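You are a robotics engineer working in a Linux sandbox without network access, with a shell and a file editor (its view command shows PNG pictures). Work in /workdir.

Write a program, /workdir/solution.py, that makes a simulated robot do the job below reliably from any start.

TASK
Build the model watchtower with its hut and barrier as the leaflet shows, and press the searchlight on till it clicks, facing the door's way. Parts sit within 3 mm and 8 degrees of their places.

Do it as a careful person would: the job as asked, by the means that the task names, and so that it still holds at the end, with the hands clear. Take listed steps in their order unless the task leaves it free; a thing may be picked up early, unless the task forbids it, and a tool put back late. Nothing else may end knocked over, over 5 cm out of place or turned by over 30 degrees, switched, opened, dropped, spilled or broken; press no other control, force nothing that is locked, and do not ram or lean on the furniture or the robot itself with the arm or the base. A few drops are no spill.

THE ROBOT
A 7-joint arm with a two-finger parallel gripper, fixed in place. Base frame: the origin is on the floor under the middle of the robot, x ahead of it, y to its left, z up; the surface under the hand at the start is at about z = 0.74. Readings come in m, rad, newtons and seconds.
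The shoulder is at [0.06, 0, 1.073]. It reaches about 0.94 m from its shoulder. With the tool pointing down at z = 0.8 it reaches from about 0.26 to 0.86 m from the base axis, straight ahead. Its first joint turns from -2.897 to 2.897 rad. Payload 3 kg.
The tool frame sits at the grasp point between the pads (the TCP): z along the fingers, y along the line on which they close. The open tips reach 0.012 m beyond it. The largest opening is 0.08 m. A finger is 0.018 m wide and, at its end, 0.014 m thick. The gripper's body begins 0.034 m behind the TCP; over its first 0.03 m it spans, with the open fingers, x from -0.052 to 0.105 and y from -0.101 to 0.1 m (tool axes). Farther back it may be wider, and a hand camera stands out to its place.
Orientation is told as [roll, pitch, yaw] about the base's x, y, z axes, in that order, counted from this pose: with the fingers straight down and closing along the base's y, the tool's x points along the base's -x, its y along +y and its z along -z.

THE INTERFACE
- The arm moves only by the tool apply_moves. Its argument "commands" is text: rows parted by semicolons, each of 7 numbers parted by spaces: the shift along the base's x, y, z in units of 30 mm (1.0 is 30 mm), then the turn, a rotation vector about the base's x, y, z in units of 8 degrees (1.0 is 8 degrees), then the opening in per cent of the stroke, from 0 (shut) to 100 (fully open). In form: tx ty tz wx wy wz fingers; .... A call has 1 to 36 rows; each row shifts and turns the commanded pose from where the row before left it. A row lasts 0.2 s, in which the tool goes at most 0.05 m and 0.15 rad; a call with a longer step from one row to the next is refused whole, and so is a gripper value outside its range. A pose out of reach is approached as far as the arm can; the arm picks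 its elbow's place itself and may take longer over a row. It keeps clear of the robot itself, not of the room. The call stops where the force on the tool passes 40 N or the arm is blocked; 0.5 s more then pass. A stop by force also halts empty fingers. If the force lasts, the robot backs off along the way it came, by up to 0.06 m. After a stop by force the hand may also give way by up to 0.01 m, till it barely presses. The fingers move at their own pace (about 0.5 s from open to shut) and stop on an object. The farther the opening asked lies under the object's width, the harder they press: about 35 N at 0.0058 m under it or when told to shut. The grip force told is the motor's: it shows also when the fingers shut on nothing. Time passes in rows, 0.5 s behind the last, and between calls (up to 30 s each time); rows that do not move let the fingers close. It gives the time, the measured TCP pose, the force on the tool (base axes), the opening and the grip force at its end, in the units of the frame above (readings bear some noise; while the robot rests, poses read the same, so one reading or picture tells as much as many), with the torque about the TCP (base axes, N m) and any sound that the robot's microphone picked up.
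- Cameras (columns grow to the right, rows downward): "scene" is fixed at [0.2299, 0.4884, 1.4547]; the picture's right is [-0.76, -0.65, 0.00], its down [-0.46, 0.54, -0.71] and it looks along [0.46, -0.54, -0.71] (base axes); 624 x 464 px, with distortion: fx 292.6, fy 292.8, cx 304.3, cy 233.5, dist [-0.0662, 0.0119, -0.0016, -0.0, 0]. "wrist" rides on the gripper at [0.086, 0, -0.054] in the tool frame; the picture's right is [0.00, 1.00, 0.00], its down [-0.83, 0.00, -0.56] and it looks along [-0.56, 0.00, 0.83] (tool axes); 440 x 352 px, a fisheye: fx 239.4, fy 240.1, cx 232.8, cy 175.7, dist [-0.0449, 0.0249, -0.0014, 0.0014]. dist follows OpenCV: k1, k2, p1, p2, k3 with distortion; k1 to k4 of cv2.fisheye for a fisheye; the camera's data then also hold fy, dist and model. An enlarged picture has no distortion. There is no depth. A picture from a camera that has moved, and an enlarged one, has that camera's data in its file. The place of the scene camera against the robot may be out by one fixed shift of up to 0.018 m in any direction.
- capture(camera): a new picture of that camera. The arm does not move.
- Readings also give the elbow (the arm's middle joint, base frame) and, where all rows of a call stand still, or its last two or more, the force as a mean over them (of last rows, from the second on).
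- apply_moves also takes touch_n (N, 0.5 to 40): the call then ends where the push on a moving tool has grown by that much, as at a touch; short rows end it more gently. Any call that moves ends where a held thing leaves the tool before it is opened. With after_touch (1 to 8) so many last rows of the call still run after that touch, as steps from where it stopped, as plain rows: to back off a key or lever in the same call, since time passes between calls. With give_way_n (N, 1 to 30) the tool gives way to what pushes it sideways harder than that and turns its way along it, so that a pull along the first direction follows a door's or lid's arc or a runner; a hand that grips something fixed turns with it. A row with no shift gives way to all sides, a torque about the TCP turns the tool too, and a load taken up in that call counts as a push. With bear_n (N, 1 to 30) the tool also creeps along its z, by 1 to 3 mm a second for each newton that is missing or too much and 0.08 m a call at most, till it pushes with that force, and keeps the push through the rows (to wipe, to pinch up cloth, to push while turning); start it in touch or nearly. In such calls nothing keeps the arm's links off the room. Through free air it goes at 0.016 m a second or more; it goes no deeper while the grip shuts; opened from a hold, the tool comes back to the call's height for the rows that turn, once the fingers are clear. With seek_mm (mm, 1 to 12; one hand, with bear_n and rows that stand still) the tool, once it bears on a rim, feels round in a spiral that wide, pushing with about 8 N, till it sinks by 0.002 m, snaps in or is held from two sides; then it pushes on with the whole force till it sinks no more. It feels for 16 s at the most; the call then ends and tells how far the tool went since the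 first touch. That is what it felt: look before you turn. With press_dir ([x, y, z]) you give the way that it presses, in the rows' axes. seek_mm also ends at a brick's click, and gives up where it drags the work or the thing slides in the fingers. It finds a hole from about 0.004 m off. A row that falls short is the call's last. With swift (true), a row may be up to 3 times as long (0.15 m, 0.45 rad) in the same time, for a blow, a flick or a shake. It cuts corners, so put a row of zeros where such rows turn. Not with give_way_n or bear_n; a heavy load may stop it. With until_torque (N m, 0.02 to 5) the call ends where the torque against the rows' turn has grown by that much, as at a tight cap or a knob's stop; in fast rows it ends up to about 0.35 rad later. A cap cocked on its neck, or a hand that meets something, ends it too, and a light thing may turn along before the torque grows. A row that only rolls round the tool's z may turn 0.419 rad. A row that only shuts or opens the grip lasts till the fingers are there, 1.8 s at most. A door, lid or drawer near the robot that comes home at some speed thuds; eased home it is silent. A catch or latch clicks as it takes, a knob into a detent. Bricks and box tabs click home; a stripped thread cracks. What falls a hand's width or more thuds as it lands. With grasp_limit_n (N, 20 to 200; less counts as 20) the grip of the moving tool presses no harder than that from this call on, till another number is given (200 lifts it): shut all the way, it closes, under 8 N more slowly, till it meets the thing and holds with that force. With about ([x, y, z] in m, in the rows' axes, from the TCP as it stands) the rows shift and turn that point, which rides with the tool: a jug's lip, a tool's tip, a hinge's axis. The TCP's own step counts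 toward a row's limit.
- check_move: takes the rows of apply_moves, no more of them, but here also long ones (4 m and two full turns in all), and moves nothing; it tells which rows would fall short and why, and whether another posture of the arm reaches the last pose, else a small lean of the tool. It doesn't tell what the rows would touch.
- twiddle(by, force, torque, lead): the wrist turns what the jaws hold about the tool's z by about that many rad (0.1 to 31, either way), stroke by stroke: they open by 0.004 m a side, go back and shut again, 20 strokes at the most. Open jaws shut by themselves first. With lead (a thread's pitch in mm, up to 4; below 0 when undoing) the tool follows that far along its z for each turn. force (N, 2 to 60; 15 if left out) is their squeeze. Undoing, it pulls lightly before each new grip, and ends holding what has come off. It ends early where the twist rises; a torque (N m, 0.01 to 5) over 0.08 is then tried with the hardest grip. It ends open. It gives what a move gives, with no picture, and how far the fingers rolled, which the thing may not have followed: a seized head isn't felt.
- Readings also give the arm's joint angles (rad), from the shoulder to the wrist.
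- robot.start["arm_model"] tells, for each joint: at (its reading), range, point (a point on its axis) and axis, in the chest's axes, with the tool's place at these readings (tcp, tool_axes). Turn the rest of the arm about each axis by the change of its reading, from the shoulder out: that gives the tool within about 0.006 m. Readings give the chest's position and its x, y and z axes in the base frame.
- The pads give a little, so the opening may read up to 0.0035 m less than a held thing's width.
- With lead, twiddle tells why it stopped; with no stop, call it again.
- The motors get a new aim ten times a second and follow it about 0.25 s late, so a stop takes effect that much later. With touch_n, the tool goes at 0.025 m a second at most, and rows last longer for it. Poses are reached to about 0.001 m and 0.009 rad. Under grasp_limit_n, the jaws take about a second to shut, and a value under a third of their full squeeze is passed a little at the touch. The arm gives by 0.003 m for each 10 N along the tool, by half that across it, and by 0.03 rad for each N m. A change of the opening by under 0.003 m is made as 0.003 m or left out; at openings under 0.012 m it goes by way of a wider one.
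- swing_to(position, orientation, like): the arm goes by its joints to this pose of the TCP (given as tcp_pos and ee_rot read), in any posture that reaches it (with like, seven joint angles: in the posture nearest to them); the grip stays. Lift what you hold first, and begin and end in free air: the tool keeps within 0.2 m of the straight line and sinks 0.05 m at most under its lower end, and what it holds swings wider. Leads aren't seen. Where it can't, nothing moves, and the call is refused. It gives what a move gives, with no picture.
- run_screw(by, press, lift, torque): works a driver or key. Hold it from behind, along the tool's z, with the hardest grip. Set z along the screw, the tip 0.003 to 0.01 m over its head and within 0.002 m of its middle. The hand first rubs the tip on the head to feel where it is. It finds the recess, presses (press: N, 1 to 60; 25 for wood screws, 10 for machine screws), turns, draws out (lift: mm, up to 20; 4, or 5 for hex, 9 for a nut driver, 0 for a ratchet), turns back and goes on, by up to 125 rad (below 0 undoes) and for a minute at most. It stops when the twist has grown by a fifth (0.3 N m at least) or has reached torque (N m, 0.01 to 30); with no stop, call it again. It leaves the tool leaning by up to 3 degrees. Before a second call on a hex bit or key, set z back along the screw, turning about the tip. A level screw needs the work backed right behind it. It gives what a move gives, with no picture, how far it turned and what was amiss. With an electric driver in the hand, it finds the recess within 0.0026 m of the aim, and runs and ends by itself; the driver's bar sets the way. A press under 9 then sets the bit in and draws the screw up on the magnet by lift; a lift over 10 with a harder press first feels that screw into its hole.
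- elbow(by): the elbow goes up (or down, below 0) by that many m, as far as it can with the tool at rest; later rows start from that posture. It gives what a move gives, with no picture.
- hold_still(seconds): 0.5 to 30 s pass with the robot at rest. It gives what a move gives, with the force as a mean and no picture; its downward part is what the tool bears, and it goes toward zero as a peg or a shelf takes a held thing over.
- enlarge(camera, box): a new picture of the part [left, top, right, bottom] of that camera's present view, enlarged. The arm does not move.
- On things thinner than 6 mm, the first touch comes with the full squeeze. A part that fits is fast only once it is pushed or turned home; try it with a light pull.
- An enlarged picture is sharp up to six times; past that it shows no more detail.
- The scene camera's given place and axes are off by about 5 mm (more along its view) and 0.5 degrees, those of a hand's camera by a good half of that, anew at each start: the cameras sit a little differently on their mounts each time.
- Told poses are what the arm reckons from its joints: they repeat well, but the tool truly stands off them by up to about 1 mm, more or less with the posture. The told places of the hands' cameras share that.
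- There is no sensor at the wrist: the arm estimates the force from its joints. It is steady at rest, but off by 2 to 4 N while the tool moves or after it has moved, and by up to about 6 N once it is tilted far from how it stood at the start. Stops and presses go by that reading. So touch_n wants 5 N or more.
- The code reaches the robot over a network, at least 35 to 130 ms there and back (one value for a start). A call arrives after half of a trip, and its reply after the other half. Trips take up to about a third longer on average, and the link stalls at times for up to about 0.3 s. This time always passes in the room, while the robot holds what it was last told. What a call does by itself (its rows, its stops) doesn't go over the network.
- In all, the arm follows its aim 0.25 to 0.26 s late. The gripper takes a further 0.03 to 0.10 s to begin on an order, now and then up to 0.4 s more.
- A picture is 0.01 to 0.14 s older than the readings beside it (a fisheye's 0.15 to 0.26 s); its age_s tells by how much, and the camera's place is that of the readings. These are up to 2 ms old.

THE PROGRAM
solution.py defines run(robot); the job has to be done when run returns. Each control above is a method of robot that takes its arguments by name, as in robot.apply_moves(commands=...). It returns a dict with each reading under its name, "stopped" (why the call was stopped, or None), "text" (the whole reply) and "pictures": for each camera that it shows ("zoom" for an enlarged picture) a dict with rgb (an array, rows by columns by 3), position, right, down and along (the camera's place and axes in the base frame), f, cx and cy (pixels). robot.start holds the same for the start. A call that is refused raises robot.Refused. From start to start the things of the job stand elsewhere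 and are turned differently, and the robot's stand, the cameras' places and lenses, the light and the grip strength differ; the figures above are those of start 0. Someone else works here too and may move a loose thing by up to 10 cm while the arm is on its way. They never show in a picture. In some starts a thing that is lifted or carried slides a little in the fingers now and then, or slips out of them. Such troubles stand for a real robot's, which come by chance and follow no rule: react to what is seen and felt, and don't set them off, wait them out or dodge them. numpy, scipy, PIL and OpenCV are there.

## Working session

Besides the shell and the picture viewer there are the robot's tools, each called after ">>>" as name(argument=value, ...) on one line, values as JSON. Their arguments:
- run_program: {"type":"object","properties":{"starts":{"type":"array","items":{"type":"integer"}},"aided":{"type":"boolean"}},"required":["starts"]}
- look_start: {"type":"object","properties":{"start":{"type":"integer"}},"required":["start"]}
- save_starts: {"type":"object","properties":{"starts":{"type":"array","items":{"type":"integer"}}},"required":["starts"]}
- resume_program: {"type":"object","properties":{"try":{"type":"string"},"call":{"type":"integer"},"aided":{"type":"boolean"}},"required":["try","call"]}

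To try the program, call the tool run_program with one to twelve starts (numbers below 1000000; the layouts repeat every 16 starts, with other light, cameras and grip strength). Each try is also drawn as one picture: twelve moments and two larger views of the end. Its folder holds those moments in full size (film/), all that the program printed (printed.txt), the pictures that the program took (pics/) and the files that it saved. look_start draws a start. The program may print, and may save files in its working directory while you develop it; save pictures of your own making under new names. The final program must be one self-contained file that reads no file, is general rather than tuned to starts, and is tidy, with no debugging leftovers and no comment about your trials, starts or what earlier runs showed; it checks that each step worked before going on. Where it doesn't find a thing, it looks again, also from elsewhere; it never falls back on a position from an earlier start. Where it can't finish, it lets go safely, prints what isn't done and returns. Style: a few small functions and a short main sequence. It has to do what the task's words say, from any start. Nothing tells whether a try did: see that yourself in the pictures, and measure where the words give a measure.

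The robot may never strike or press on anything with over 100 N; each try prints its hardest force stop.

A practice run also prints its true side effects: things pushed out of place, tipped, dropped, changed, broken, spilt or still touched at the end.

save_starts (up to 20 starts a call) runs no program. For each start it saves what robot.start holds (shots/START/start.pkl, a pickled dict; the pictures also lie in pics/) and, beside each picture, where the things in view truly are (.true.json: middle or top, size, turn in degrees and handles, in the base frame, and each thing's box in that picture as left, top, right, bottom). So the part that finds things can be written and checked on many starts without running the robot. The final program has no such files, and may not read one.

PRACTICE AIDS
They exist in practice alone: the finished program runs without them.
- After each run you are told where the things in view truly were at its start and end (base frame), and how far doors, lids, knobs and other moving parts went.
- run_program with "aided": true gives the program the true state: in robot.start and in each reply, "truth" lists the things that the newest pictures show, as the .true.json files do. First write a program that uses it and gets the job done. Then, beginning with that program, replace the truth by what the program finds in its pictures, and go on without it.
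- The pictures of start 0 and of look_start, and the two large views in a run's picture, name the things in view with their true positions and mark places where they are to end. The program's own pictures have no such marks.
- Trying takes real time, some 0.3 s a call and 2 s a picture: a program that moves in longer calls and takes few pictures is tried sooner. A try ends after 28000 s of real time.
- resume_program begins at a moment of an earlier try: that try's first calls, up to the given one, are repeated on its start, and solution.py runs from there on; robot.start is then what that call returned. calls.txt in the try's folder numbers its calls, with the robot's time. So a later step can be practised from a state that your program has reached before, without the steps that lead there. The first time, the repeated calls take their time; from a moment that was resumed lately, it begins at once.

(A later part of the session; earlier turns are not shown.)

>>> run_program(starts=[283,284,285,286,287,288,289,290,291,292,293,294])

```text
start 283: the program ran to its end; ended at 805 s after 449 calls; force stops 0; side effects: none; picture: runs/069_start283/film.png
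truly, at the start (base frame, m): tower base middle [0.729, 0.183, 0.755], turned -90.0 degrees; door storey middle [0.565, -0.144, 0.77], turned -94.0 degrees; slit storey middle [0.563, 0.452, 0.763], turned 146.0 degrees; window storey middle [0.599, 0.092, 0.766], turned -8.0 degrees; tower ledge middle [0.528, 0.338, 0.751], turned -58.0 degrees; lookout cabin middle [0.76, 0.355, 0.762], turned -94.0 degrees; railed roof middle [0.704, 0.016, 0.752], turned -120.0 degrees; door stair middle [0.751, 0.467, 0.749], turned -28.0 degrees; sentry hut middle [0.572, 0.209, 0.764], turned -122.0 degrees; pointed roof middle [0.547, -0.073, 0.751], turned -114.0 degrees; striped barrier middle [0.473, 0.04, 0.752], turned -29.0 degrees; searchlight middle [0.651, -0.164, 0.75], turned 127.0 degrees
truly, at the end (base frame, m): tower base middle [0.728, 0.183, 0.755], turned -90.0 degrees; door storey middle [0.749, 0.218, 0.792], turned -90.0 degrees; slit storey middle [0.749, 0.218, 0.837], turned 90.0 degrees; window storey middle [0.749, 0.218, 0.878], turned 0.0 degrees; tower ledge middle [0.749, 0.218, 0.908], turned -90.0 degrees; lookout cabin middle [0.749, 0.218, 0.933], turned 0.0 degrees; railed roof middle [0.749, 0.217, 0.959], turned -90.0 degrees; door stair middle [0.714, 0.218, 0.771], turned -90.0 degrees; sentry hut middle [0.756, 0.135, 0.786], turned -90.0 degrees; pointed roof middle [0.756, 0.136, 0.815], turned -90.0 degrees; striped barrier middle [0.686, 0.148, 0.774], turned -90.0 degrees; searchlight middle [0.749, 0.217, 0.979], turned -89.0 degrees; leaflet middle [0.927, 0.165, 0.873], turned -90.0 degrees
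Trying anew: the searchlight has slid too far in the fingers.
All parts are in place.

start 284: the program ran to its end; ended at 789 s after 448 calls; force stops 0; side effects: none; picture: runs/069_start284/film.png
truly, at the start (base frame, m): tower base middle [0.522, 0.255, 0.755], turned -64.0 degrees; door storey middle [0.418, -0.065, 0.77], turned -52.0 degrees; slit storey middle [0.708, 0.475, 0.763], turned -140.0 degrees; window storey middle [0.761, 0.014, 0.766], turned -140.0 degrees; tower ledge middle [0.506, 0.437, 0.751], turned -59.0 degrees; lookout cabin middle [0.685, 0.287, 0.762], turned -79.0 degrees; railed roof middle [0.661, -0.191, 0.752], turned 33.0 degrees; door stair middle [0.653, 0.147, 0.749], turned -41.0 degrees; sentry hut middle [0.754, 0.295, 0.764], turned 167.0 degrees; pointed roof middle [0.568, 0.1, 0.751], turned -71.0 degrees; striped barrier middle [0.819, -0.169, 0.752], turned -88.0 degrees; searchlight middle [0.528, -0.087, 0.75], turned 20.0 degrees
truly, at the end (base frame, m): tower base middle [0.522, 0.255, 0.755], turned -64.0 degrees; door storey middle [0.525, 0.296, 0.792], turned -65.0 degrees; slit storey middle [0.525, 0.296, 0.837], turned -65.0 degrees; window storey middle [0.524, 0.296, 0.878], turned -65.0 degrees; tower ledge middle [0.524, 0.296, 0.908], turned -65.0 degrees; lookout cabin middle [0.524, 0.296, 0.933], turned -65.0 degrees; railed roof middle [0.524, 0.296, 0.959], turned 115.0 degrees; door stair middle [0.493, 0.28, 0.771], turned -65.0 degrees; sentry hut middle [0.567, 0.223, 0.786], turned -64.0 degrees; pointed roof middle [0.568, 0.223, 0.815], turned -64.0 degrees; striped barrier middle [0.499, 0.206, 0.774], turned -65.0 degrees; searchlight middle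 [0.523, 0.296, 0.979], turned -66.0 degrees
All parts are in place.

start 285: the program ran to its end; ended at 696 s after 408 calls; force stops 0; side effects: none; picture: runs/069_start285/film.png
truly, at the start (base frame, m): tower base middle [0.397, 0.583, 0.755], turned -50.0 degrees; door storey middle [0.305, 0.722, 0.77], turned -27.0 degrees; slit storey middle [0.22, 0.569, 0.763], turned 84.0 degrees; window storey middle [0.54, 0.41, 0.766], turned -42.0 degrees; tower ledge middle [0.551, 0.533, 0.751], turned 58.0 degrees; lookout cabin middle [0.224, 0.796, 0.762], turned 124.0 degrees; railed roof middle [0.428, 0.741, 0.752], turned -108.0 degrees; door stair middle [0.16, 0.653, 0.749], turned -82.0 degrees; sentry hut middle [0.375, 0.433, 0.764], turned -78.0 degrees; pointed roof middle [0.482, 0.675, 0.751], turned 13.0 degrees; striped barrier middle [0.344, 0.345, 0.752], turned 158.0 degrees; searchlight middle [0.588, 0.467, 0.75], turned -175.0 degrees
truly, at the end (base frame, m): tower base middle [0.397, 0.583, 0.755], turned -50.0 degrees; door storey middle [0.39, 0.623, 0.792], turned -50.0 degrees; slit storey middle [0.39, 0.623, 0.837], turned 40.0 degrees; window storey middle [0.39, 0.624, 0.878], turned -50.0 degrees; tower ledge middle [0.39, 0.624, 0.908], turned 40.0 degrees; lookout cabin middle [0.39, 0.624, 0.933], turned 130.0 degrees; railed roof middle [0.39, 0.624, 0.959], turned -140.0 degrees; door stair middle [0.363, 0.6, 0.771], turned -50.0 degrees; sentry hut middle [0.449, 0.564, 0.786], turned -50.0 degrees; pointed roof middle [0.449, 0.564, 0.815], turned 40.0 degrees; striped barrier middle [0.387, 0.529, 0.774], turned -50.0 degrees; searchlight middle [0.389, 0.624, 0.979], turned -50.0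 degrees
All parts are in place.

start 286: the program ran to its end; ended at 664 s after 406 calls; force stops 0; side effects: none; picture: runs/069_start286/film.png
truly, at the start (base frame, m): tower base middle [0.693, 0.151, 0.755], turned 25.0 degrees; door storey middle [0.519, 0.132, 0.77], turned 149.0 degrees; slit storey middle [0.763, 0.38, 0.763], turned -136.0 degrees; window storey middle [0.757, -0.17, 0.766], turned 106.0 degrees; tower ledge middle [0.593, 0.496, 0.751], turned -168.0 degrees; lookout cabin middle [0.5, 0.228, 0.762], turned -123.0 degrees; railed roof middle [0.584, -0.104, 0.752], turned 8.0 degrees; door stair middle [0.585, 0.278, 0.749], turned -30.0 degrees; sentry hut middle [0.458, 0.503, 0.764], turned 54.0 degrees; pointed roof middle [0.661, 0.381, 0.751], turned 166.0 degrees; striped barrier middle [0.759, -0.015, 0.752], turned 139.0 degrees; searchlight middle [0.42, 0.164, 0.75], turned -180.0 degrees
truly, at the end (base frame, m): tower base middle [0.693, 0.151, 0.755], turned 25.0 degrees; door storey middle [0.654, 0.155, 0.792], turned 25.0 degrees; slit storey middle [0.654, 0.155, 0.837], turned -65.0 degrees; window storey middle [0.654, 0.154, 0.878], turned 115.0 degrees; tower ledge middle [0.653, 0.154, 0.908], turned -155.0 degrees; lookout cabin middle [0.653, 0.154, 0.933], turned -155.0 degrees; railed roof middle [0.653, 0.154, 0.959], turned 25.0 degrees; door stair middle [0.667, 0.123, 0.771], turned 25.0 degrees; sentry hut middle [0.726, 0.196, 0.786], turned 24.0 degrees; pointed roof middle [0.726, 0.196, 0.815], turned 114.0 degrees; striped barrier middle [0.743, 0.127, 0.774], turned 25.0 degrees; searchlight middle [0.653, 0.153, 0.979], turned 25.0 degrees; leaflet middle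 [0.934, 0.225, 0.873], turned -90.0 degrees
All parts are in place.

start 287: the program ran to its end; ended at 822 s after 484 calls; force stops 0; side effects: none; picture: runs/069_start287/film.png
truly, at the start (base frame, m): tower base middle [0.707, 0.252, 0.755], turned -103.0 degrees; door storey middle [0.826, 0.021, 0.77], turned 124.0 degrees; slit storey middle [0.708, 0.512, 0.763], turned 42.0 degrees; window storey middle [0.412, 0.25, 0.766], turned -105.0 degrees; tower ledge middle [0.692, 0.415, 0.751], turned 57.0 degrees; lookout cabin middle [0.538, 0.404, 0.762], turned -130.0 degrees; railed roof middle [0.61, -0.083, 0.752], turned 102.0 degrees; door stair middle [0.697, 0.597, 0.749], turned -154.0 degrees; sentry hut middle [0.48, 0.523, 0.764], turned 115.0 degrees; pointed roof middle [0.492, 0.113, 0.751], turned 178.0 degrees; striped barrier middle [0.562, 0.309, 0.752], turned -157.0 degrees; searchlight middle [0.652, 0.018, 0.75], turned 121.0 degrees
truly, at the end (base frame, m): tower base middle [0.707, 0.252, 0.755], turned -103.0 degrees; door storey middle [0.735, 0.282, 0.792], turned -103.0 degrees; slit storey middle [0.735, 0.282, 0.837], turned -13.0 degrees; window storey middle [0.735, 0.282, 0.878], turned -103.0 degrees; tower ledge middle [0.735, 0.282, 0.908], turned 77.0 degrees; lookout cabin middle [0.735, 0.283, 0.933], turned -103.0 degrees; railed roof middle [0.735, 0.283, 0.959], turned 167.0 degrees; door stair middle [0.701, 0.289, 0.771], turned -102.0 degrees; sentry hut middle [0.724, 0.199, 0.786], turned -103.0 degrees; pointed roof middle [0.724, 0.199, 0.815], turned 167.0 degrees; striped barrier middle [0.658, 0.227, 0.774], turned -103.0 degrees; searchlight middle [0.735, 0.283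, 0.979], turned -104.0 degrees
All parts are in place.

start 288: the program ran to its end; ended at 723 s after 416 calls; force stops 0; side effects: none; picture: runs/069_start288/film.png
truly, at the start (base frame, m): tower base middle [0.659, 0.323, 0.755], turned -87.0 degrees; door storey middle [0.787, 0.382, 0.77], turned 105.0 degrees; slit storey middle [0.783, 0.498, 0.763], turned -30.0 degrees; window storey middle [0.592, 0.113, 0.766], turned -86.0 degrees; tower ledge middle [0.501, 0.142, 0.751], turned -23.0 degrees; lookout cabin middle [0.699, 0.48, 0.762], turned 34.0 degrees; railed roof middle [0.76, 0.163, 0.752], turned -86.0 degrees; door stair middle [0.583, 0.47, 0.749], turned 14.0 degrees; sentry hut middle [0.519, 0.354, 0.764], turned 60.0 degrees; pointed roof middle [0.769, 0.272, 0.751], turned 83.0 degrees; striped barrier middle [0.65, 0.12, 0.752], turned -86.0 degrees; searchlight middle [0.422, 0.04, 0.75], turned -114.0 degrees
truly, at the end (base frame, m): tower base middle [0.659, 0.323, 0.755], turned -87.0 degrees; door storey middle [0.677, 0.36, 0.792], turned -87.0 degrees; slit storey middle [0.678, 0.36, 0.837], turned 3.0 degrees; window storey middle [0.678, 0.36, 0.878], turned -87.0 degrees; tower ledge middle [0.678, 0.361, 0.908], turned -87.0 degrees; lookout cabin middle [0.678, 0.361, 0.933], turned 3.0 degrees; railed roof middle [0.678, 0.361, 0.959], turned -87.0 degrees; door stair middle [0.642, 0.358, 0.771], turned -87.0 degrees; sentry hut middle [0.69, 0.277, 0.786], turned -87.0 degrees; pointed roof middle [0.69, 0.277, 0.815], turned 93.0 degrees; striped barrier middle [0.62, 0.286, 0.774], turned -87.0 degrees; searchlight middle [0.678, 0.361, 0.979], turned -87.0 degrees
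Trying anew: the pointed roof is not where it was.
All parts are in place.

start 289: the program ran to its end; ended at 650 s after 391 calls; force stops 0; side effects: none; picture: runs/069_start289/film.png
truly, at the start (base frame, m): tower base middle [0.6, -0.221, 0.755], turned 97.0 degrees; door storey middle [0.598, -0.484, 0.77], turned -69.0 degrees; slit storey middle [0.615, 0.026, 0.763], turned -62.0 degrees; window storey middle [0.396, -0.476, 0.766], turned 55.0 degrees; tower ledge middle [0.773, -0.295, 0.751], turned -127.0 degrees; lookout cabin middle [0.814, 0.005, 0.762], turned -55.0 degrees; railed roof middle [0.355, -0.264, 0.752], turned 141.0 degrees; door stair middle [0.639, -0.387, 0.749], turned -2.0 degrees; sentry hut middle [0.945, -0.072, 0.764], turned 104.0 degrees; pointed roof middle [0.512, -0.342, 0.751], turned -156.0 degrees; striped barrier middle [0.431, -0.382, 0.752], turned -42.0 degrees; searchlight middle [0.432, -0.624, 0.75], turned -7.0 degrees
truly, at the end (base frame, m): tower base middle [0.6, -0.221, 0.755], turned 97.0 degrees; door storey middle [0.584, -0.259, 0.792], turned 97.0 degrees; slit storey middle [0.585, -0.259, 0.837], turned -83.0 degrees; window storey middle [0.585, -0.259, 0.878], turned 97.0 degrees; tower ledge middle [0.585, -0.26, 0.908], turned -83.0 degrees; lookout cabin middle [0.584, -0.26, 0.933], turned -83.0 degrees; railed roof middle [0.584, -0.26, 0.959], turned -173.0 degrees; door stair middle [0.619, -0.255, 0.771], turned 97.0 degrees; sentry hut middle [0.567, -0.177, 0.786], turned 97.0 degrees; pointed roof middle [0.567, -0.177, 0.815], turned -173.0 degrees; striped barrier middle [0.638, -0.182, 0.774], turned 97.0 degrees; searchlight middle [0.585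, -0.26, 0.979], turned 97.0 degrees; leaflet middle [0.833, -0.48, 0.873], turned -135.0 degrees
All parts are in place.

start 290: the program ran to its end; ended at 932 s after 540 calls; force stops 0; side effects: none; picture: runs/069_start290/film.png
truly, at the start (base frame, m): tower base middle [0.476, 0.517, 0.755], turned -50.0 degrees; door storey middle [0.824, 0.329, 0.77], turned -14.0 degrees; slit storey middle [0.305, 0.764, 0.763], turned 115.0 degrees; window storey middle [0.432, 0.366, 0.766], turned -159.0 degrees; tower ledge middle [0.34, 0.381, 0.751], turned 47.0 degrees; lookout cabin middle [0.242, 0.538, 0.762], turned 165.0 degrees; railed roof middle [0.524, 0.646, 0.752], turned 138.0 degrees; door stair middle [0.329, 0.51, 0.749], turned -121.0 degrees; sentry hut middle [0.386, 0.717, 0.764], turned 96.0 degrees; pointed roof middle [0.616, 0.382, 0.751], turned 111.0 degrees; striped barrier middle [0.592, 0.22, 0.752], turned 164.0 degrees; searchlight middle [0.79, 0.464, 0.75], turned 51.0 degrees
truly, at the end (base frame, m): tower base middle [0.475, 0.517, 0.755], turned -50.0 degrees; door storey middle [0.468, 0.557, 0.792], turned -50.0 degrees; slit storey middle [0.468, 0.557, 0.837], turned 130.0 degrees; window storey middle [0.468, 0.557, 0.878], turned -140.0 degrees; tower ledge middle [0.468, 0.557, 0.908], turned 40.0 degrees; lookout cabin middle [0.468, 0.557, 0.933], turned 129.0 degrees; railed roof middle [0.468, 0.557, 0.959], turned 129.0 degrees; door stair middle [0.442, 0.535, 0.771], turned -51.0 degrees; sentry hut middle [0.528, 0.498, 0.786], turned -50.0 degrees; pointed roof middle [0.528, 0.498, 0.815], turned 130.0 degrees; striped barrier middle [0.465, 0.463, 0.774], turned -50.0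 degrees; searchlight middle [0.468, 0.556, 0.979], turned -50.0 degrees
Trying anew: the pointed roof is not where it was.
All parts are in place.

start 291: the program ran to its end; ended at 679 s after 397 calls; force stops 0; side effects: none; picture: runs/069_start291/film.png
truly, at the start (base frame, m): tower base middle [0.652, 0.12, 0.755], turned -92.0 degrees; door storey middle [0.727, -0.03, 0.77], turned -70.0 degrees; slit storey middle [0.645, 0.487, 0.763], turned -103.0 degrees; window storey middle [0.777, 0.083, 0.766], turned 44.0 degrees; tower ledge middle [0.613, 0.27, 0.751], turned -36.0 degrees; lookout cabin middle [0.484, 0.136, 0.762], turned -71.0 degrees; railed roof middle [0.613, -0.032, 0.752], turned -26.0 degrees; door stair middle [0.798, 0.192, 0.749], turned 71.0 degrees; sentry hut middle [0.779, 0.284, 0.764], turned -66.0 degrees; pointed roof middle [0.755, -0.134, 0.751], turned -11.0 degrees; striped barrier middle [0.552, -0.186, 0.752], turned 26.0 degrees; searchlight middle [0.573, -0.109, 0.75], turned 45.0 degrees
truly, at the end (base frame, m): tower base middle [0.653, 0.12, 0.755], turned -92.0 degrees; door storey middle [0.674, 0.154, 0.792], turned -92.0 degrees; slit storey middle [0.674, 0.154, 0.837], turned -92.0 degrees; window storey middle [0.675, 0.154, 0.878], turned 88.0 degrees; tower ledge middle [0.675, 0.155, 0.908], turned -92.0 degrees; lookout cabin middle [0.675, 0.154, 0.933], turned -92.0 degrees; railed roof middle [0.675, 0.155, 0.959], turned -2.0 degrees; door stair middle [0.639, 0.155, 0.771], turned -92.0 degrees; sentry hut middle [0.679, 0.071, 0.786], turned -92.0 degrees; pointed roof middle [0.679, 0.071, 0.815], turned -2.0 degrees; striped barrier middle [0.61,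 0.086, 0.774], turned -92.0 degrees; searchlight middle [0.675, 0.155, 0.979], turned -92.0 degrees
All parts are in place.

start 292: the program ran to its end; ended at 893 s after 507 calls; force stops 0; side effects: none; picture: runs/069_start292/film.png
truly, at the start (base frame, m): tower base middle [0.308, 0.567, 0.755], turned -44.0 degrees; door storey middle [0.433, 0.36, 0.77], turned 74.0 degrees; slit storey middle [0.019, 0.696, 0.763], turned 137.0 degrees; window storey middle [0.592, 0.432, 0.766], turned 139.0 degrees; tower ledge middle [0.264, 0.844, 0.751], turned 122.0 degrees; lookout cabin middle [0.143, 0.615, 0.762], turned -93.0 degrees; railed roof middle [0.474, 0.584, 0.752], turned 97.0 degrees; door stair middle [0.046, 0.803, 0.749], turned 76.0 degrees; sentry hut middle [0.354, 0.765, 0.764], turned 139.0 degrees; pointed roof middle [0.393, 0.645, 0.751], turned -136.0 degrees; striped barrier middle [0.545, 0.537, 0.752], turned 37.0 degrees; searchlight middle [0.496, 0.439, 0.75], turned -151.0 degrees
truly, at the end (base frame, m): tower base middle [0.308, 0.567, 0.755], turned -44.0 degrees; door storey middle [0.297, 0.607, 0.792], turned -44.0 degrees; slit storey middle [0.297, 0.607, 0.837], turned 136.0 degrees; window storey middle [0.296, 0.607, 0.878], turned 136.0 degrees; tower ledge middle [0.296, 0.607, 0.908], turned 136.0 degrees; lookout cabin middle [0.296, 0.607, 0.933], turned -134.0 degrees; railed roof middle [0.296, 0.607, 0.959], turned -44.0 degrees; door stair middle [0.273, 0.582, 0.771], turned -45.0 degrees; sentry hut middle [0.362, 0.554, 0.786], turned -45.0 degrees; pointed roof middle [0.362, 0.554, 0.815], turned -135.0 degrees; striped barrier middle [0.303, 0.513, 0.774], turned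 -45.0 degrees; searchlight middle [0.295, 0.607, 0.979], turned -45.0 degrees
Trying anew: the tower ledge is not where it was.
Trying anew: the door storey left the fingers.
Trying anew: the railed roof left the fingers.
All parts are in place.

start 293: the program ran to its end; ended at 683 s after 403 calls; force stops 0; side effects: none; picture: runs/069_start293/film.png
truly, at the start (base frame, m): tower base middle [0.598, 0.182, 0.755], turned -24.0 degrees; door storey middle [0.661, -0.003, 0.77], turned 12.0 degrees; slit storey middle [0.423, 0.261, 0.763], turned -128.0 degrees; window storey middle [0.618, -0.113, 0.766], turned -104.0 degrees; tower ledge middle [0.598, 0.387, 0.751], turned -57.0 degrees; lookout cabin middle [0.563, 0.498, 0.762], turned 91.0 degrees; railed roof middle [0.524, -0.099, 0.752], turned 80.0 degrees; door stair middle [0.572, 0.313, 0.749], turned -117.0 degrees; sentry hut middle [0.801, 0.426, 0.764], turned 103.0 degrees; pointed roof middle [0.57, -0.013, 0.751], turned 52.0 degrees; striped barrier middle [0.759, 0.137, 0.752], turned -96.0 degrees; searchlight middle [0.665, 0.06, 0.75], turned -74.0 degrees
truly, at the end (base frame, m): tower base middle [0.598, 0.182, 0.755], turned -24.0 degrees; door storey middle [0.574, 0.215, 0.792], turned -24.0 degrees; slit storey middle [0.574, 0.215, 0.837], turned -114.0 degrees; window storey middle [0.574, 0.216, 0.878], turned -114.0 degrees; tower ledge middle [0.574, 0.216, 0.908], turned -114.0 degrees; lookout cabin middle [0.575, 0.215, 0.933], turned 66.0 degrees; railed roof middle [0.575, 0.216, 0.959], turned 156.0 degrees; door stair middle [0.56, 0.183, 0.771], turned -24.0 degrees; sentry hut middle [0.653, 0.189, 0.786], turned -24.0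 degrees; pointed roof middle [0.654, 0.189, 0.815], turned 66.0 degrees; striped barrier middle [0.614, 0.13, 0.774], turned -23.0 degrees; searchlight middle [0.574, 0.215, 0.979], turned -24.0 degrees
Trying anew: the pointed roof is not where it was.
All parts are in place.

start 294: the program ran to its end; ended at 793 s after 463 calls; force stops 0; side effects: none; picture: runs/069_start294/film.png
truly, at the start (base frame, m): tower base middle [0.532, 0.447, 0.755], turned 105.0 degrees; door storey middle [0.65, 0.035, 0.77], turned 173.0 degrees; slit storey middle [0.676, 0.47, 0.763], turned 56.0 degrees; window storey middle [0.659, -0.054, 0.766], turned 13.0 degrees; tower ledge middle [0.74, 0.281, 0.751], turned -62.0 degrees; lookout cabin middle [0.648, 0.635, 0.762], turned 143.0 degrees; railed roof middle [0.788, 0.055, 0.752], turned 137.0 degrees; door stair middle [0.723, 0.569, 0.749], turned -100.0 degrees; sentry hut middle [0.523, 0.591, 0.764], turned 82.0 degrees; pointed roof middle [0.709, 0.372, 0.751], turned -121.0 degrees; striped barrier middle [0.62, 0.268, 0.752], turned 146.0 degrees; searchlight middle [0.458, 0.191, 0.75], turned 177.0 degrees
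truly, at the end (base frame, m): tower base middle [0.532, 0.448, 0.755], turned 105.0 degrees; door storey middle [0.521, 0.409, 0.792], turned 105.0 degrees; slit storey middle [0.522, 0.409, 0.837], turned 15.0 degrees; window storey middle [0.522, 0.409, 0.878], turned 15.0 degrees; tower ledge middle [0.522, 0.409, 0.908], turned -75.0 degrees; lookout cabin middle [0.522, 0.409, 0.933], turned 105.0 degrees; railed roof middle [0.523, 0.409, 0.959], turned -165.0 degrees; door stair middle [0.555, 0.418, 0.771], turned 105.0 degrees; sentry hut middle [0.492, 0.487, 0.786], turned 105.0 degrees; pointed roof middle [0.492, 0.487, 0.815], turned -75.0 degrees; striped barrier middle [0.563, 0.492, 0.774], turned 105.0 degrees; searchlight middle [0.523, 0.409, 0.979], turned 104.0 degrees; leaflet middle [0.929, 0.35, 0.873], turned -90.0 degrees
All parts are in place.
```

View /workdir/runs/069_start292/film.png

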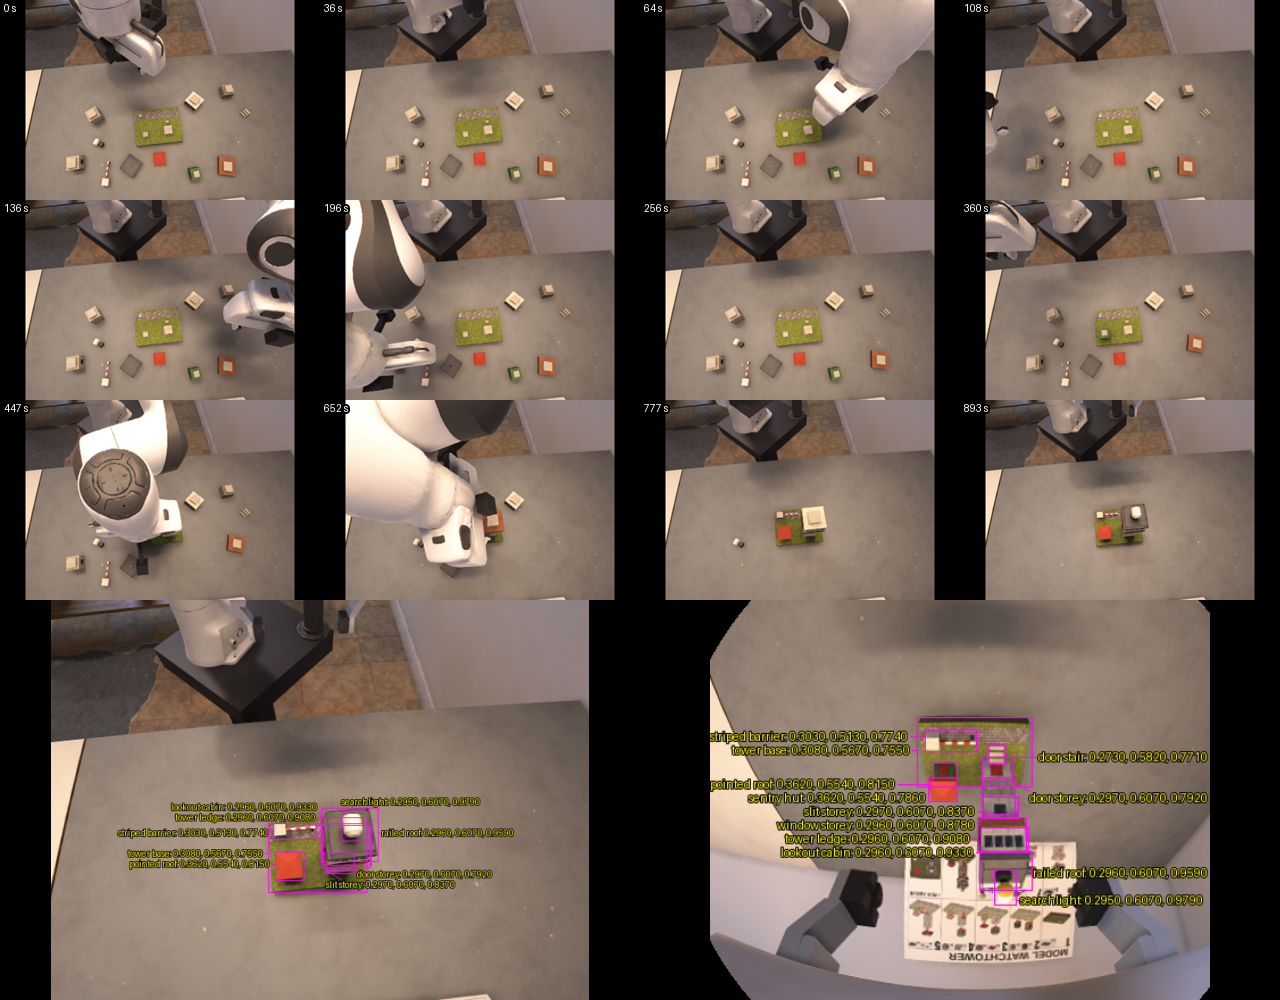

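View /workdir/runs/069_start283/film.png

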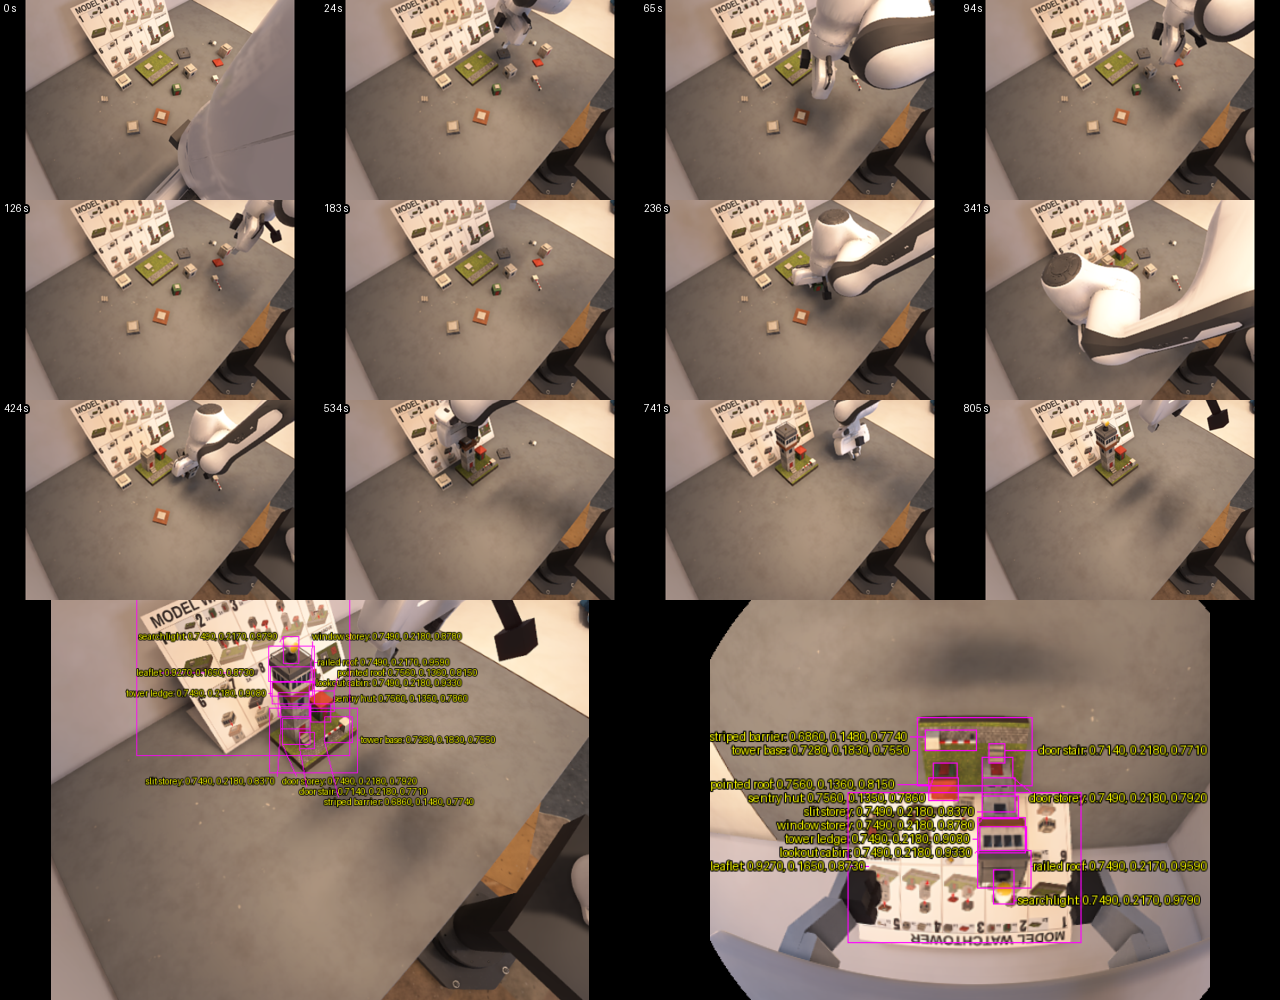

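```bash
cd /workdir && cp solution.py tmp/final_069.py && for s in 283 284 285 286 287 288 289 290 291 292 293 294; do echo "$s: $(grep -ci click runs/069_start$s/calls.txt) $(cat runs/069_start$s/printed.txt | tr '\n' '|')"; done; ls runs/069_start292; tail -8 runs/069_start292/calls.txt | cut -c1-260
```

```text
283: 0 Trying anew: the searchlight has slid too far in the fingers.|All parts are in place.|
284: 0 All parts are in place.|
285: 0 All parts are in place.|
286: 0 All parts are in place.|
287: 0 All parts are in place.|
288: 0 Trying anew: the pointed roof is not where it was.|All parts are in place.|
289: 0 All parts are in place.|
290: 0 Trying anew: the pointed roof is not where it was.|All parts are in place.|
291: 0 All parts are in place.|
292: 0 Trying anew: the tower ledge is not where it was.|Trying anew: the door storey left the fingers.|Trying anew: the railed roof left the fingers.|All parts are in place.|
293: 0 Trying anew: the pointed roof is not where it was.|All parts are in place.|
294: 0 All parts are in place.|
calls.txt
film
film.png
pics
printed.txt
solution.py
500 890.9 s swing_to
501 891.0 s enlarge
502 891.7 s enlarge
503 891.8 s enlarge
504 892.0 s enlarge
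505 892.1 s enlarge
506 893.0 s swing_to
507 893.0 s enlarge
```

```bash
cd /workdir && cmp solution.py runs/069_start294/solution.py && echo same_as_run; grep -n -i "click" solution.py; echo; grep -n -i -E "open\(|pickle|truth|start [0-9]|trial|debug|TODO|imwrite|np\.save" solution.py; echo; sed -n '1,40p' solution.py; echo ...; sed -n '1850,1890p' solution.py; sed -n '1,70p' src/2_kit.py
```

```text
same_as_run
611:        self.opening, self.clicked = STROKE, False
700:            self.clicked |= any(sound in str(self.state.get("heard")) for sound in ("snap", "click"))
1723:def push_till_click(arm):
1724:    """Pushes down, a little harder each time, till a click is heard or the push is firm."""
1726:        if arm.clicked or arm.upthrust > 31 or arm.follow([raised(arm.tool, -1.5 * MM)], stride=MM):
1739:    push_till_click(arm)
1753:    arm.clicked = False
1757:        push_till_click(arm)
1846:        if due is LAMP and not bench.arm.clicked:
1889:    if not undone and not bench.arm.clicked:
1890:        print("The searchlight was pressed, but not heard to click.")


"""Builds the model watchtower, leaflet step by leaflet step.

Every part is a small solid model whose edges are fitted to enlarged wrist pictures. A planner picks
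grasps and ways that the arm reaches and that keep the hand clear; a part that cannot go to its
place in one grasp is set down and taken anew. Shapes are given in mm, all else in m and rad.
"""
import collections
import contextlib
import copy
import functools
import itertools

import cv2
import numpy as np
from scipy.optimize import least_squares
from scipy.spatial import ConvexHull
from scipy.spatial.distance import cdist
from scipy.spatial.transform import Rotation

MM = 0.001
DEG = np.pi / 180
TABLE = 0.74


class Trouble(Exception):
    """A step did not work; the text says why."""


class FellShort(Trouble):
    """The arm could not reach a pose, but met nothing."""


# ---------------------------------------------------------------- poses (4 x 4 matrices)

def frame(at=(0, 0, 0), turn=(0, 0, 0)):
    pose = np.eye(4)
    pose[:3, :3] = cv2.Rodrigues(np.array(turn, float))[0]
    pose[:3, 3] = at
    return pose

...


def build(bench):
    """Works till all parts sit, looking the model over after any trouble and at the end."""
    for part in STEPS:
        if part not in bench.poses:
            bench.lose(part, bench.middle(BASE) - 0.16 * bench.poses[LEAFLET][:3, 1])
    doubt, idle = False, 0
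    while idle < 16:
        count = len(bench.built)
        try:
            if doubt or LAMP in bench.built:
                review(bench)
            doubt = False
            if len(bench.built) > len(STEPS):
                return
            advance(bench)
        except (Trouble, bench.arm.robot.Refused) as trouble:
            print(f"Trying anew: {trouble}.")
            doubt = True
        idle = 0 if len(bench.built) > count else idle + 1
    raise Trouble("many tries in a row brought no part to its seat")


def run(robot):
    bench = Bench(robot)
    try:
        bench.make_room()
        find_base(bench)
        find_leaflet(bench)
        calibrate(bench)
        build(bench)
    except (Trouble, robot.Refused) as trouble:
        print(f"Giving up: {trouble}.")
    if BASE in bench.poses:
        with contextlib.suppress(Trouble, robot.Refused):
            stand_back(bench)
    undone = [part.name for part in STEPS if part not in bench.built]
    print(f"Not in place: {', '.join(undone)}." if undone else "All parts are in place.")
    if not undone and not bench.arm.clicked:
        print("The searchlight was pressed, but not heard to click.")


# ---------------------------------------------------------------- the kit, the leaflet and the hand

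def peg(width, depth, foot, height, x=0, y=0):
    top = foot + height
    corners = [block(width, depth, (foot - 0.15, top - 1.5)), block(width - 3, depth - 3, (top - 1.5, top))]
    return np.vstack(corners) + np.array([x, y, 0]) * MM


def pane(width, x, z):
    """A door or window on the front (-y) of a body of this width."""
    return block(x, (-width / 2 - 0.05, -width / 2 + 0.3), z)


def windows(width, spans, z, quarters=range(4)):
    return ("black", *[corners for x in spans for corners in all_round(pane(width, x, z), quarters)])


class Part:
    """A part, its seat on the part under it, and the faces by which it can be gripped.

    A grip is (closing axis, its span along that axis, rectangles that the pads may press on), the
    rectangles given along the two other axes. Square parts look the same after a quarter turn.
    """

    def __init__(self, name, shape, under=None, seat=(0, 0, 0), grips=(), square=False, peg_height=8):
        self.name, self.shape, self.under, self.grips, self.square = name, shape, under, grips, square
        self.seat, self.peg_height = frame(np.array(seat) * MM), peg_height * MM
        self.upright = frame((*-shape.middle[:2], 0))

    @functools.cache
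    def rests(self, firmness=0.15):
        """The ways in which the part lies this firmly on a level top through the origin, the upright one first."""
        solids = [hull for _, hull in self.shape.solids]
        centre = np.average([h.points.mean(0) for h in solids], axis=0, weights=[h.volume for h in solids])
        found, rests = [], [self.upright]
        for face in np.unique(ConvexHull(self.shape.corners).equations.round(4), axis=0):
            rest = frame(turn=Rotation.align_vectors([[0, 0, -1]], [face[:3]])[0].as_rotvec())
            rest = frame((*-carry(rest, self.shape.middle)[:2], -face[3])) @ rest
            corners, (*above, height) = carry(rest, self.shape.corners), carry(rest, centre)
            rim = ConvexHull(corners[corners[:, 2] < 0.3 * MM, :2]).equations
            found.append((-(rim @ [*above, 1]).max() / height, rest))
        for margin, rest in sorted(found, key=lambda way: -way[0]):
            known = max(same[2, :3] @ rest[2, :3] for other in rests for same in self.alike(other))
            if margin > firmness and known < np.cos(15 * DEG):
                rests.append(rest)
        return rests

    def alike(self, pose):
        return [pose @ spin(q * np.pi / 2) for q in range(4 if self.square else 1)]


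def walls(width, height):
    return [(axis, (-width / 2, width / 2), [((-width / 2, width / 2), (0, height))]) for axis in (0, 1)]


def storey(name, width, height, under, seat, colour, *trim, square=True):
    shape = Shape((colour, block(width, width, (0, height))), ("grey", peg(30, 30, height, 8)), *trim)
    return Part(name, shape, under, seat, walls(width, height), square)


BASE = Part("tower base", Shape(
    ("soil", block(170, 130, (0.3, 21.8))), ("grey", block(170, (-57.4, -27.8), (21.75, 21.85))),
    ("green", block(170, (-65, -57.4), (21.75, 21.85)), block(170, (-27.8, 65), (21.75, 21.85))),
    ("pale", peg(30, 30, 22, 8, -35, 20), peg(18, 18, 22, 7, 48, 28), peg(12, 8, 22, 5, -35, -10.85),
     peg(11, 11, 22, 6.8, 62.3, -42.4)), pitch=5 * MM))
HUT = Part("sentry hut", Shape(
    ("green", block(34, 34, (0, 42))), ("grey", peg(18, 18, 42, 7)), ("red", pane(34, 16.4, (0, 34))),
    windows(34, [14], (22, 33.7), (1, 2, 3))), BASE, (48, 28, 22), walls(34, 42), peg_height=7)
```

```bash
cd /workdir && cat > tmp/err069.py <<'E'
import numpy as np
D={283:((.728,.183,-90),[(.749,.218),(.749,.218),(.749,.218),(.749,.218),(.749,.218),(.749,.217),(.714,.218),(.756,.135),(.756,.136),(.686,.148),(.749,.217)]),
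284:((.522,.255,-64),[(.525,.296),(.525,.296),(.524,.296),(.524,.296),(.524,.296),(.524,.296),(.493,.28),(.567,.223),(.568,.223),(.499,.206),(.523,.296)]),
285:((.397,.583,-50),[(.39,.623),(.39,.623),(.39,.624),(.39,.624),(.39,.624),(.39,.624),(.363,.6),(.449,.564),(.449,.564),(.387,.529),(.389,.624)]),
286:((.693,.151,25),[(.654,.155),(.654,.155),(.654,.154),(.653,.154),(.653,.154),(.653,.154),(.667,.123),(.726,.196),(.726,.196),(.743,.127),(.653,.153)]),
287:((.707,.252,-103),[(.735,.282),(.735,.282),(.735,.282),(.735,.282),(.735,.283),(.735,.283),(.701,.289),(.724,.199),(.724,.199),(.658,.227),(.735,.283)]),
288:((.659,.323,-87),[(.677,.36),(.678,.36),(.678,.36),(.678,.361),(.678,.361),(.678,.361),(.642,.358),(.69,.277),(.69,.277),(.62,.286),(.678,.361)]),
289:((.6,-.221,97),[(.584,-.259),(.585,-.259),(.585,-.259),(.585,-.26),(.584,-.26),(.584,-.26),(.619,-.255),(.567,-.177),(.567,-.177),(.638,-.182),(.585,-.26)]),
290:((.475,.517,-50),[(.468,.557)]*6+[(.442,.535),(.528,.498),(.528,.498),(.465,.463),(.468,.556)]),
291:((.653,.12,-92),[(.674,.154),(.674,.154),(.675,.154),(.675,.155),(.675,.154),(.675,.155),(.639,.155),(.679,.071),(.679,.071),(.61,.086),(.675,.155)]),
292:((.308,.567,-44),[(.297,.607),(.297,.607),(.296,.607),(.296,.607),(.296,.607),(.296,.607),(.273,.582),(.362,.554),(.362,.554),(.303,.513),(.295,.607)]),
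293:((.598,.182,-24),[(.574,.215),(.574,.215),(.574,.216),(.574,.216),(.575,.215),(.575,.216),(.56,.183),(.653,.189),(.654,.189),(.614,.13),(.574,.215)]),
294:((.532,.448,105),[(.521,.409),(.522,.409),(.522,.409),(.522,.409),(.522,.409),(.523,.409),(.555,.418),(.492,.487),(.492,.487),(.563,.492),(.523,.409)])}
L=[]
for s,((x,y,a),P) in D.items():
    c,n=np.cos(np.radians(a)),np.sin(np.radians(a))
    L.append((np.array(P)-(x,y))@np.array([[c,-n],[n,c]])*1000)
L=np.array(L);m=L.mean(0);print(m.round(1))
m[[1,2,3,4,5,10]]=m[0]; m[8]=m[7]
print(dict(zip(D,np.linalg.norm(L-m,axis=2).max(1).round(1))))
E
python tmp/err069.py
```

```text
[[-35.2  20.5]
 [-35.2  20.4]
 [-35.5  20.4]
 [-35.8  20.4]
 [-35.7  20.5]
 [-35.7  20.4]
 [-35.2 -14.5]
 [ 48.   27.9]
 [ 48.1  28. ]
 [ 34.8 -42. ]
 [-35.9  19.9]]
{283: np.float64(1.3), 284: np.float64(2.0), 285: np.float64(1.4), 286: np.float64(1.8), 287: np.float64(1.3), 288: np.float64(1.8), 289: np.float64(1.9), 290: np.float64(1.1), 291: np.float64(1.0), 292: np.float64(2.1), 293: np.float64(1.4), 294: np.float64(1.7)}
```

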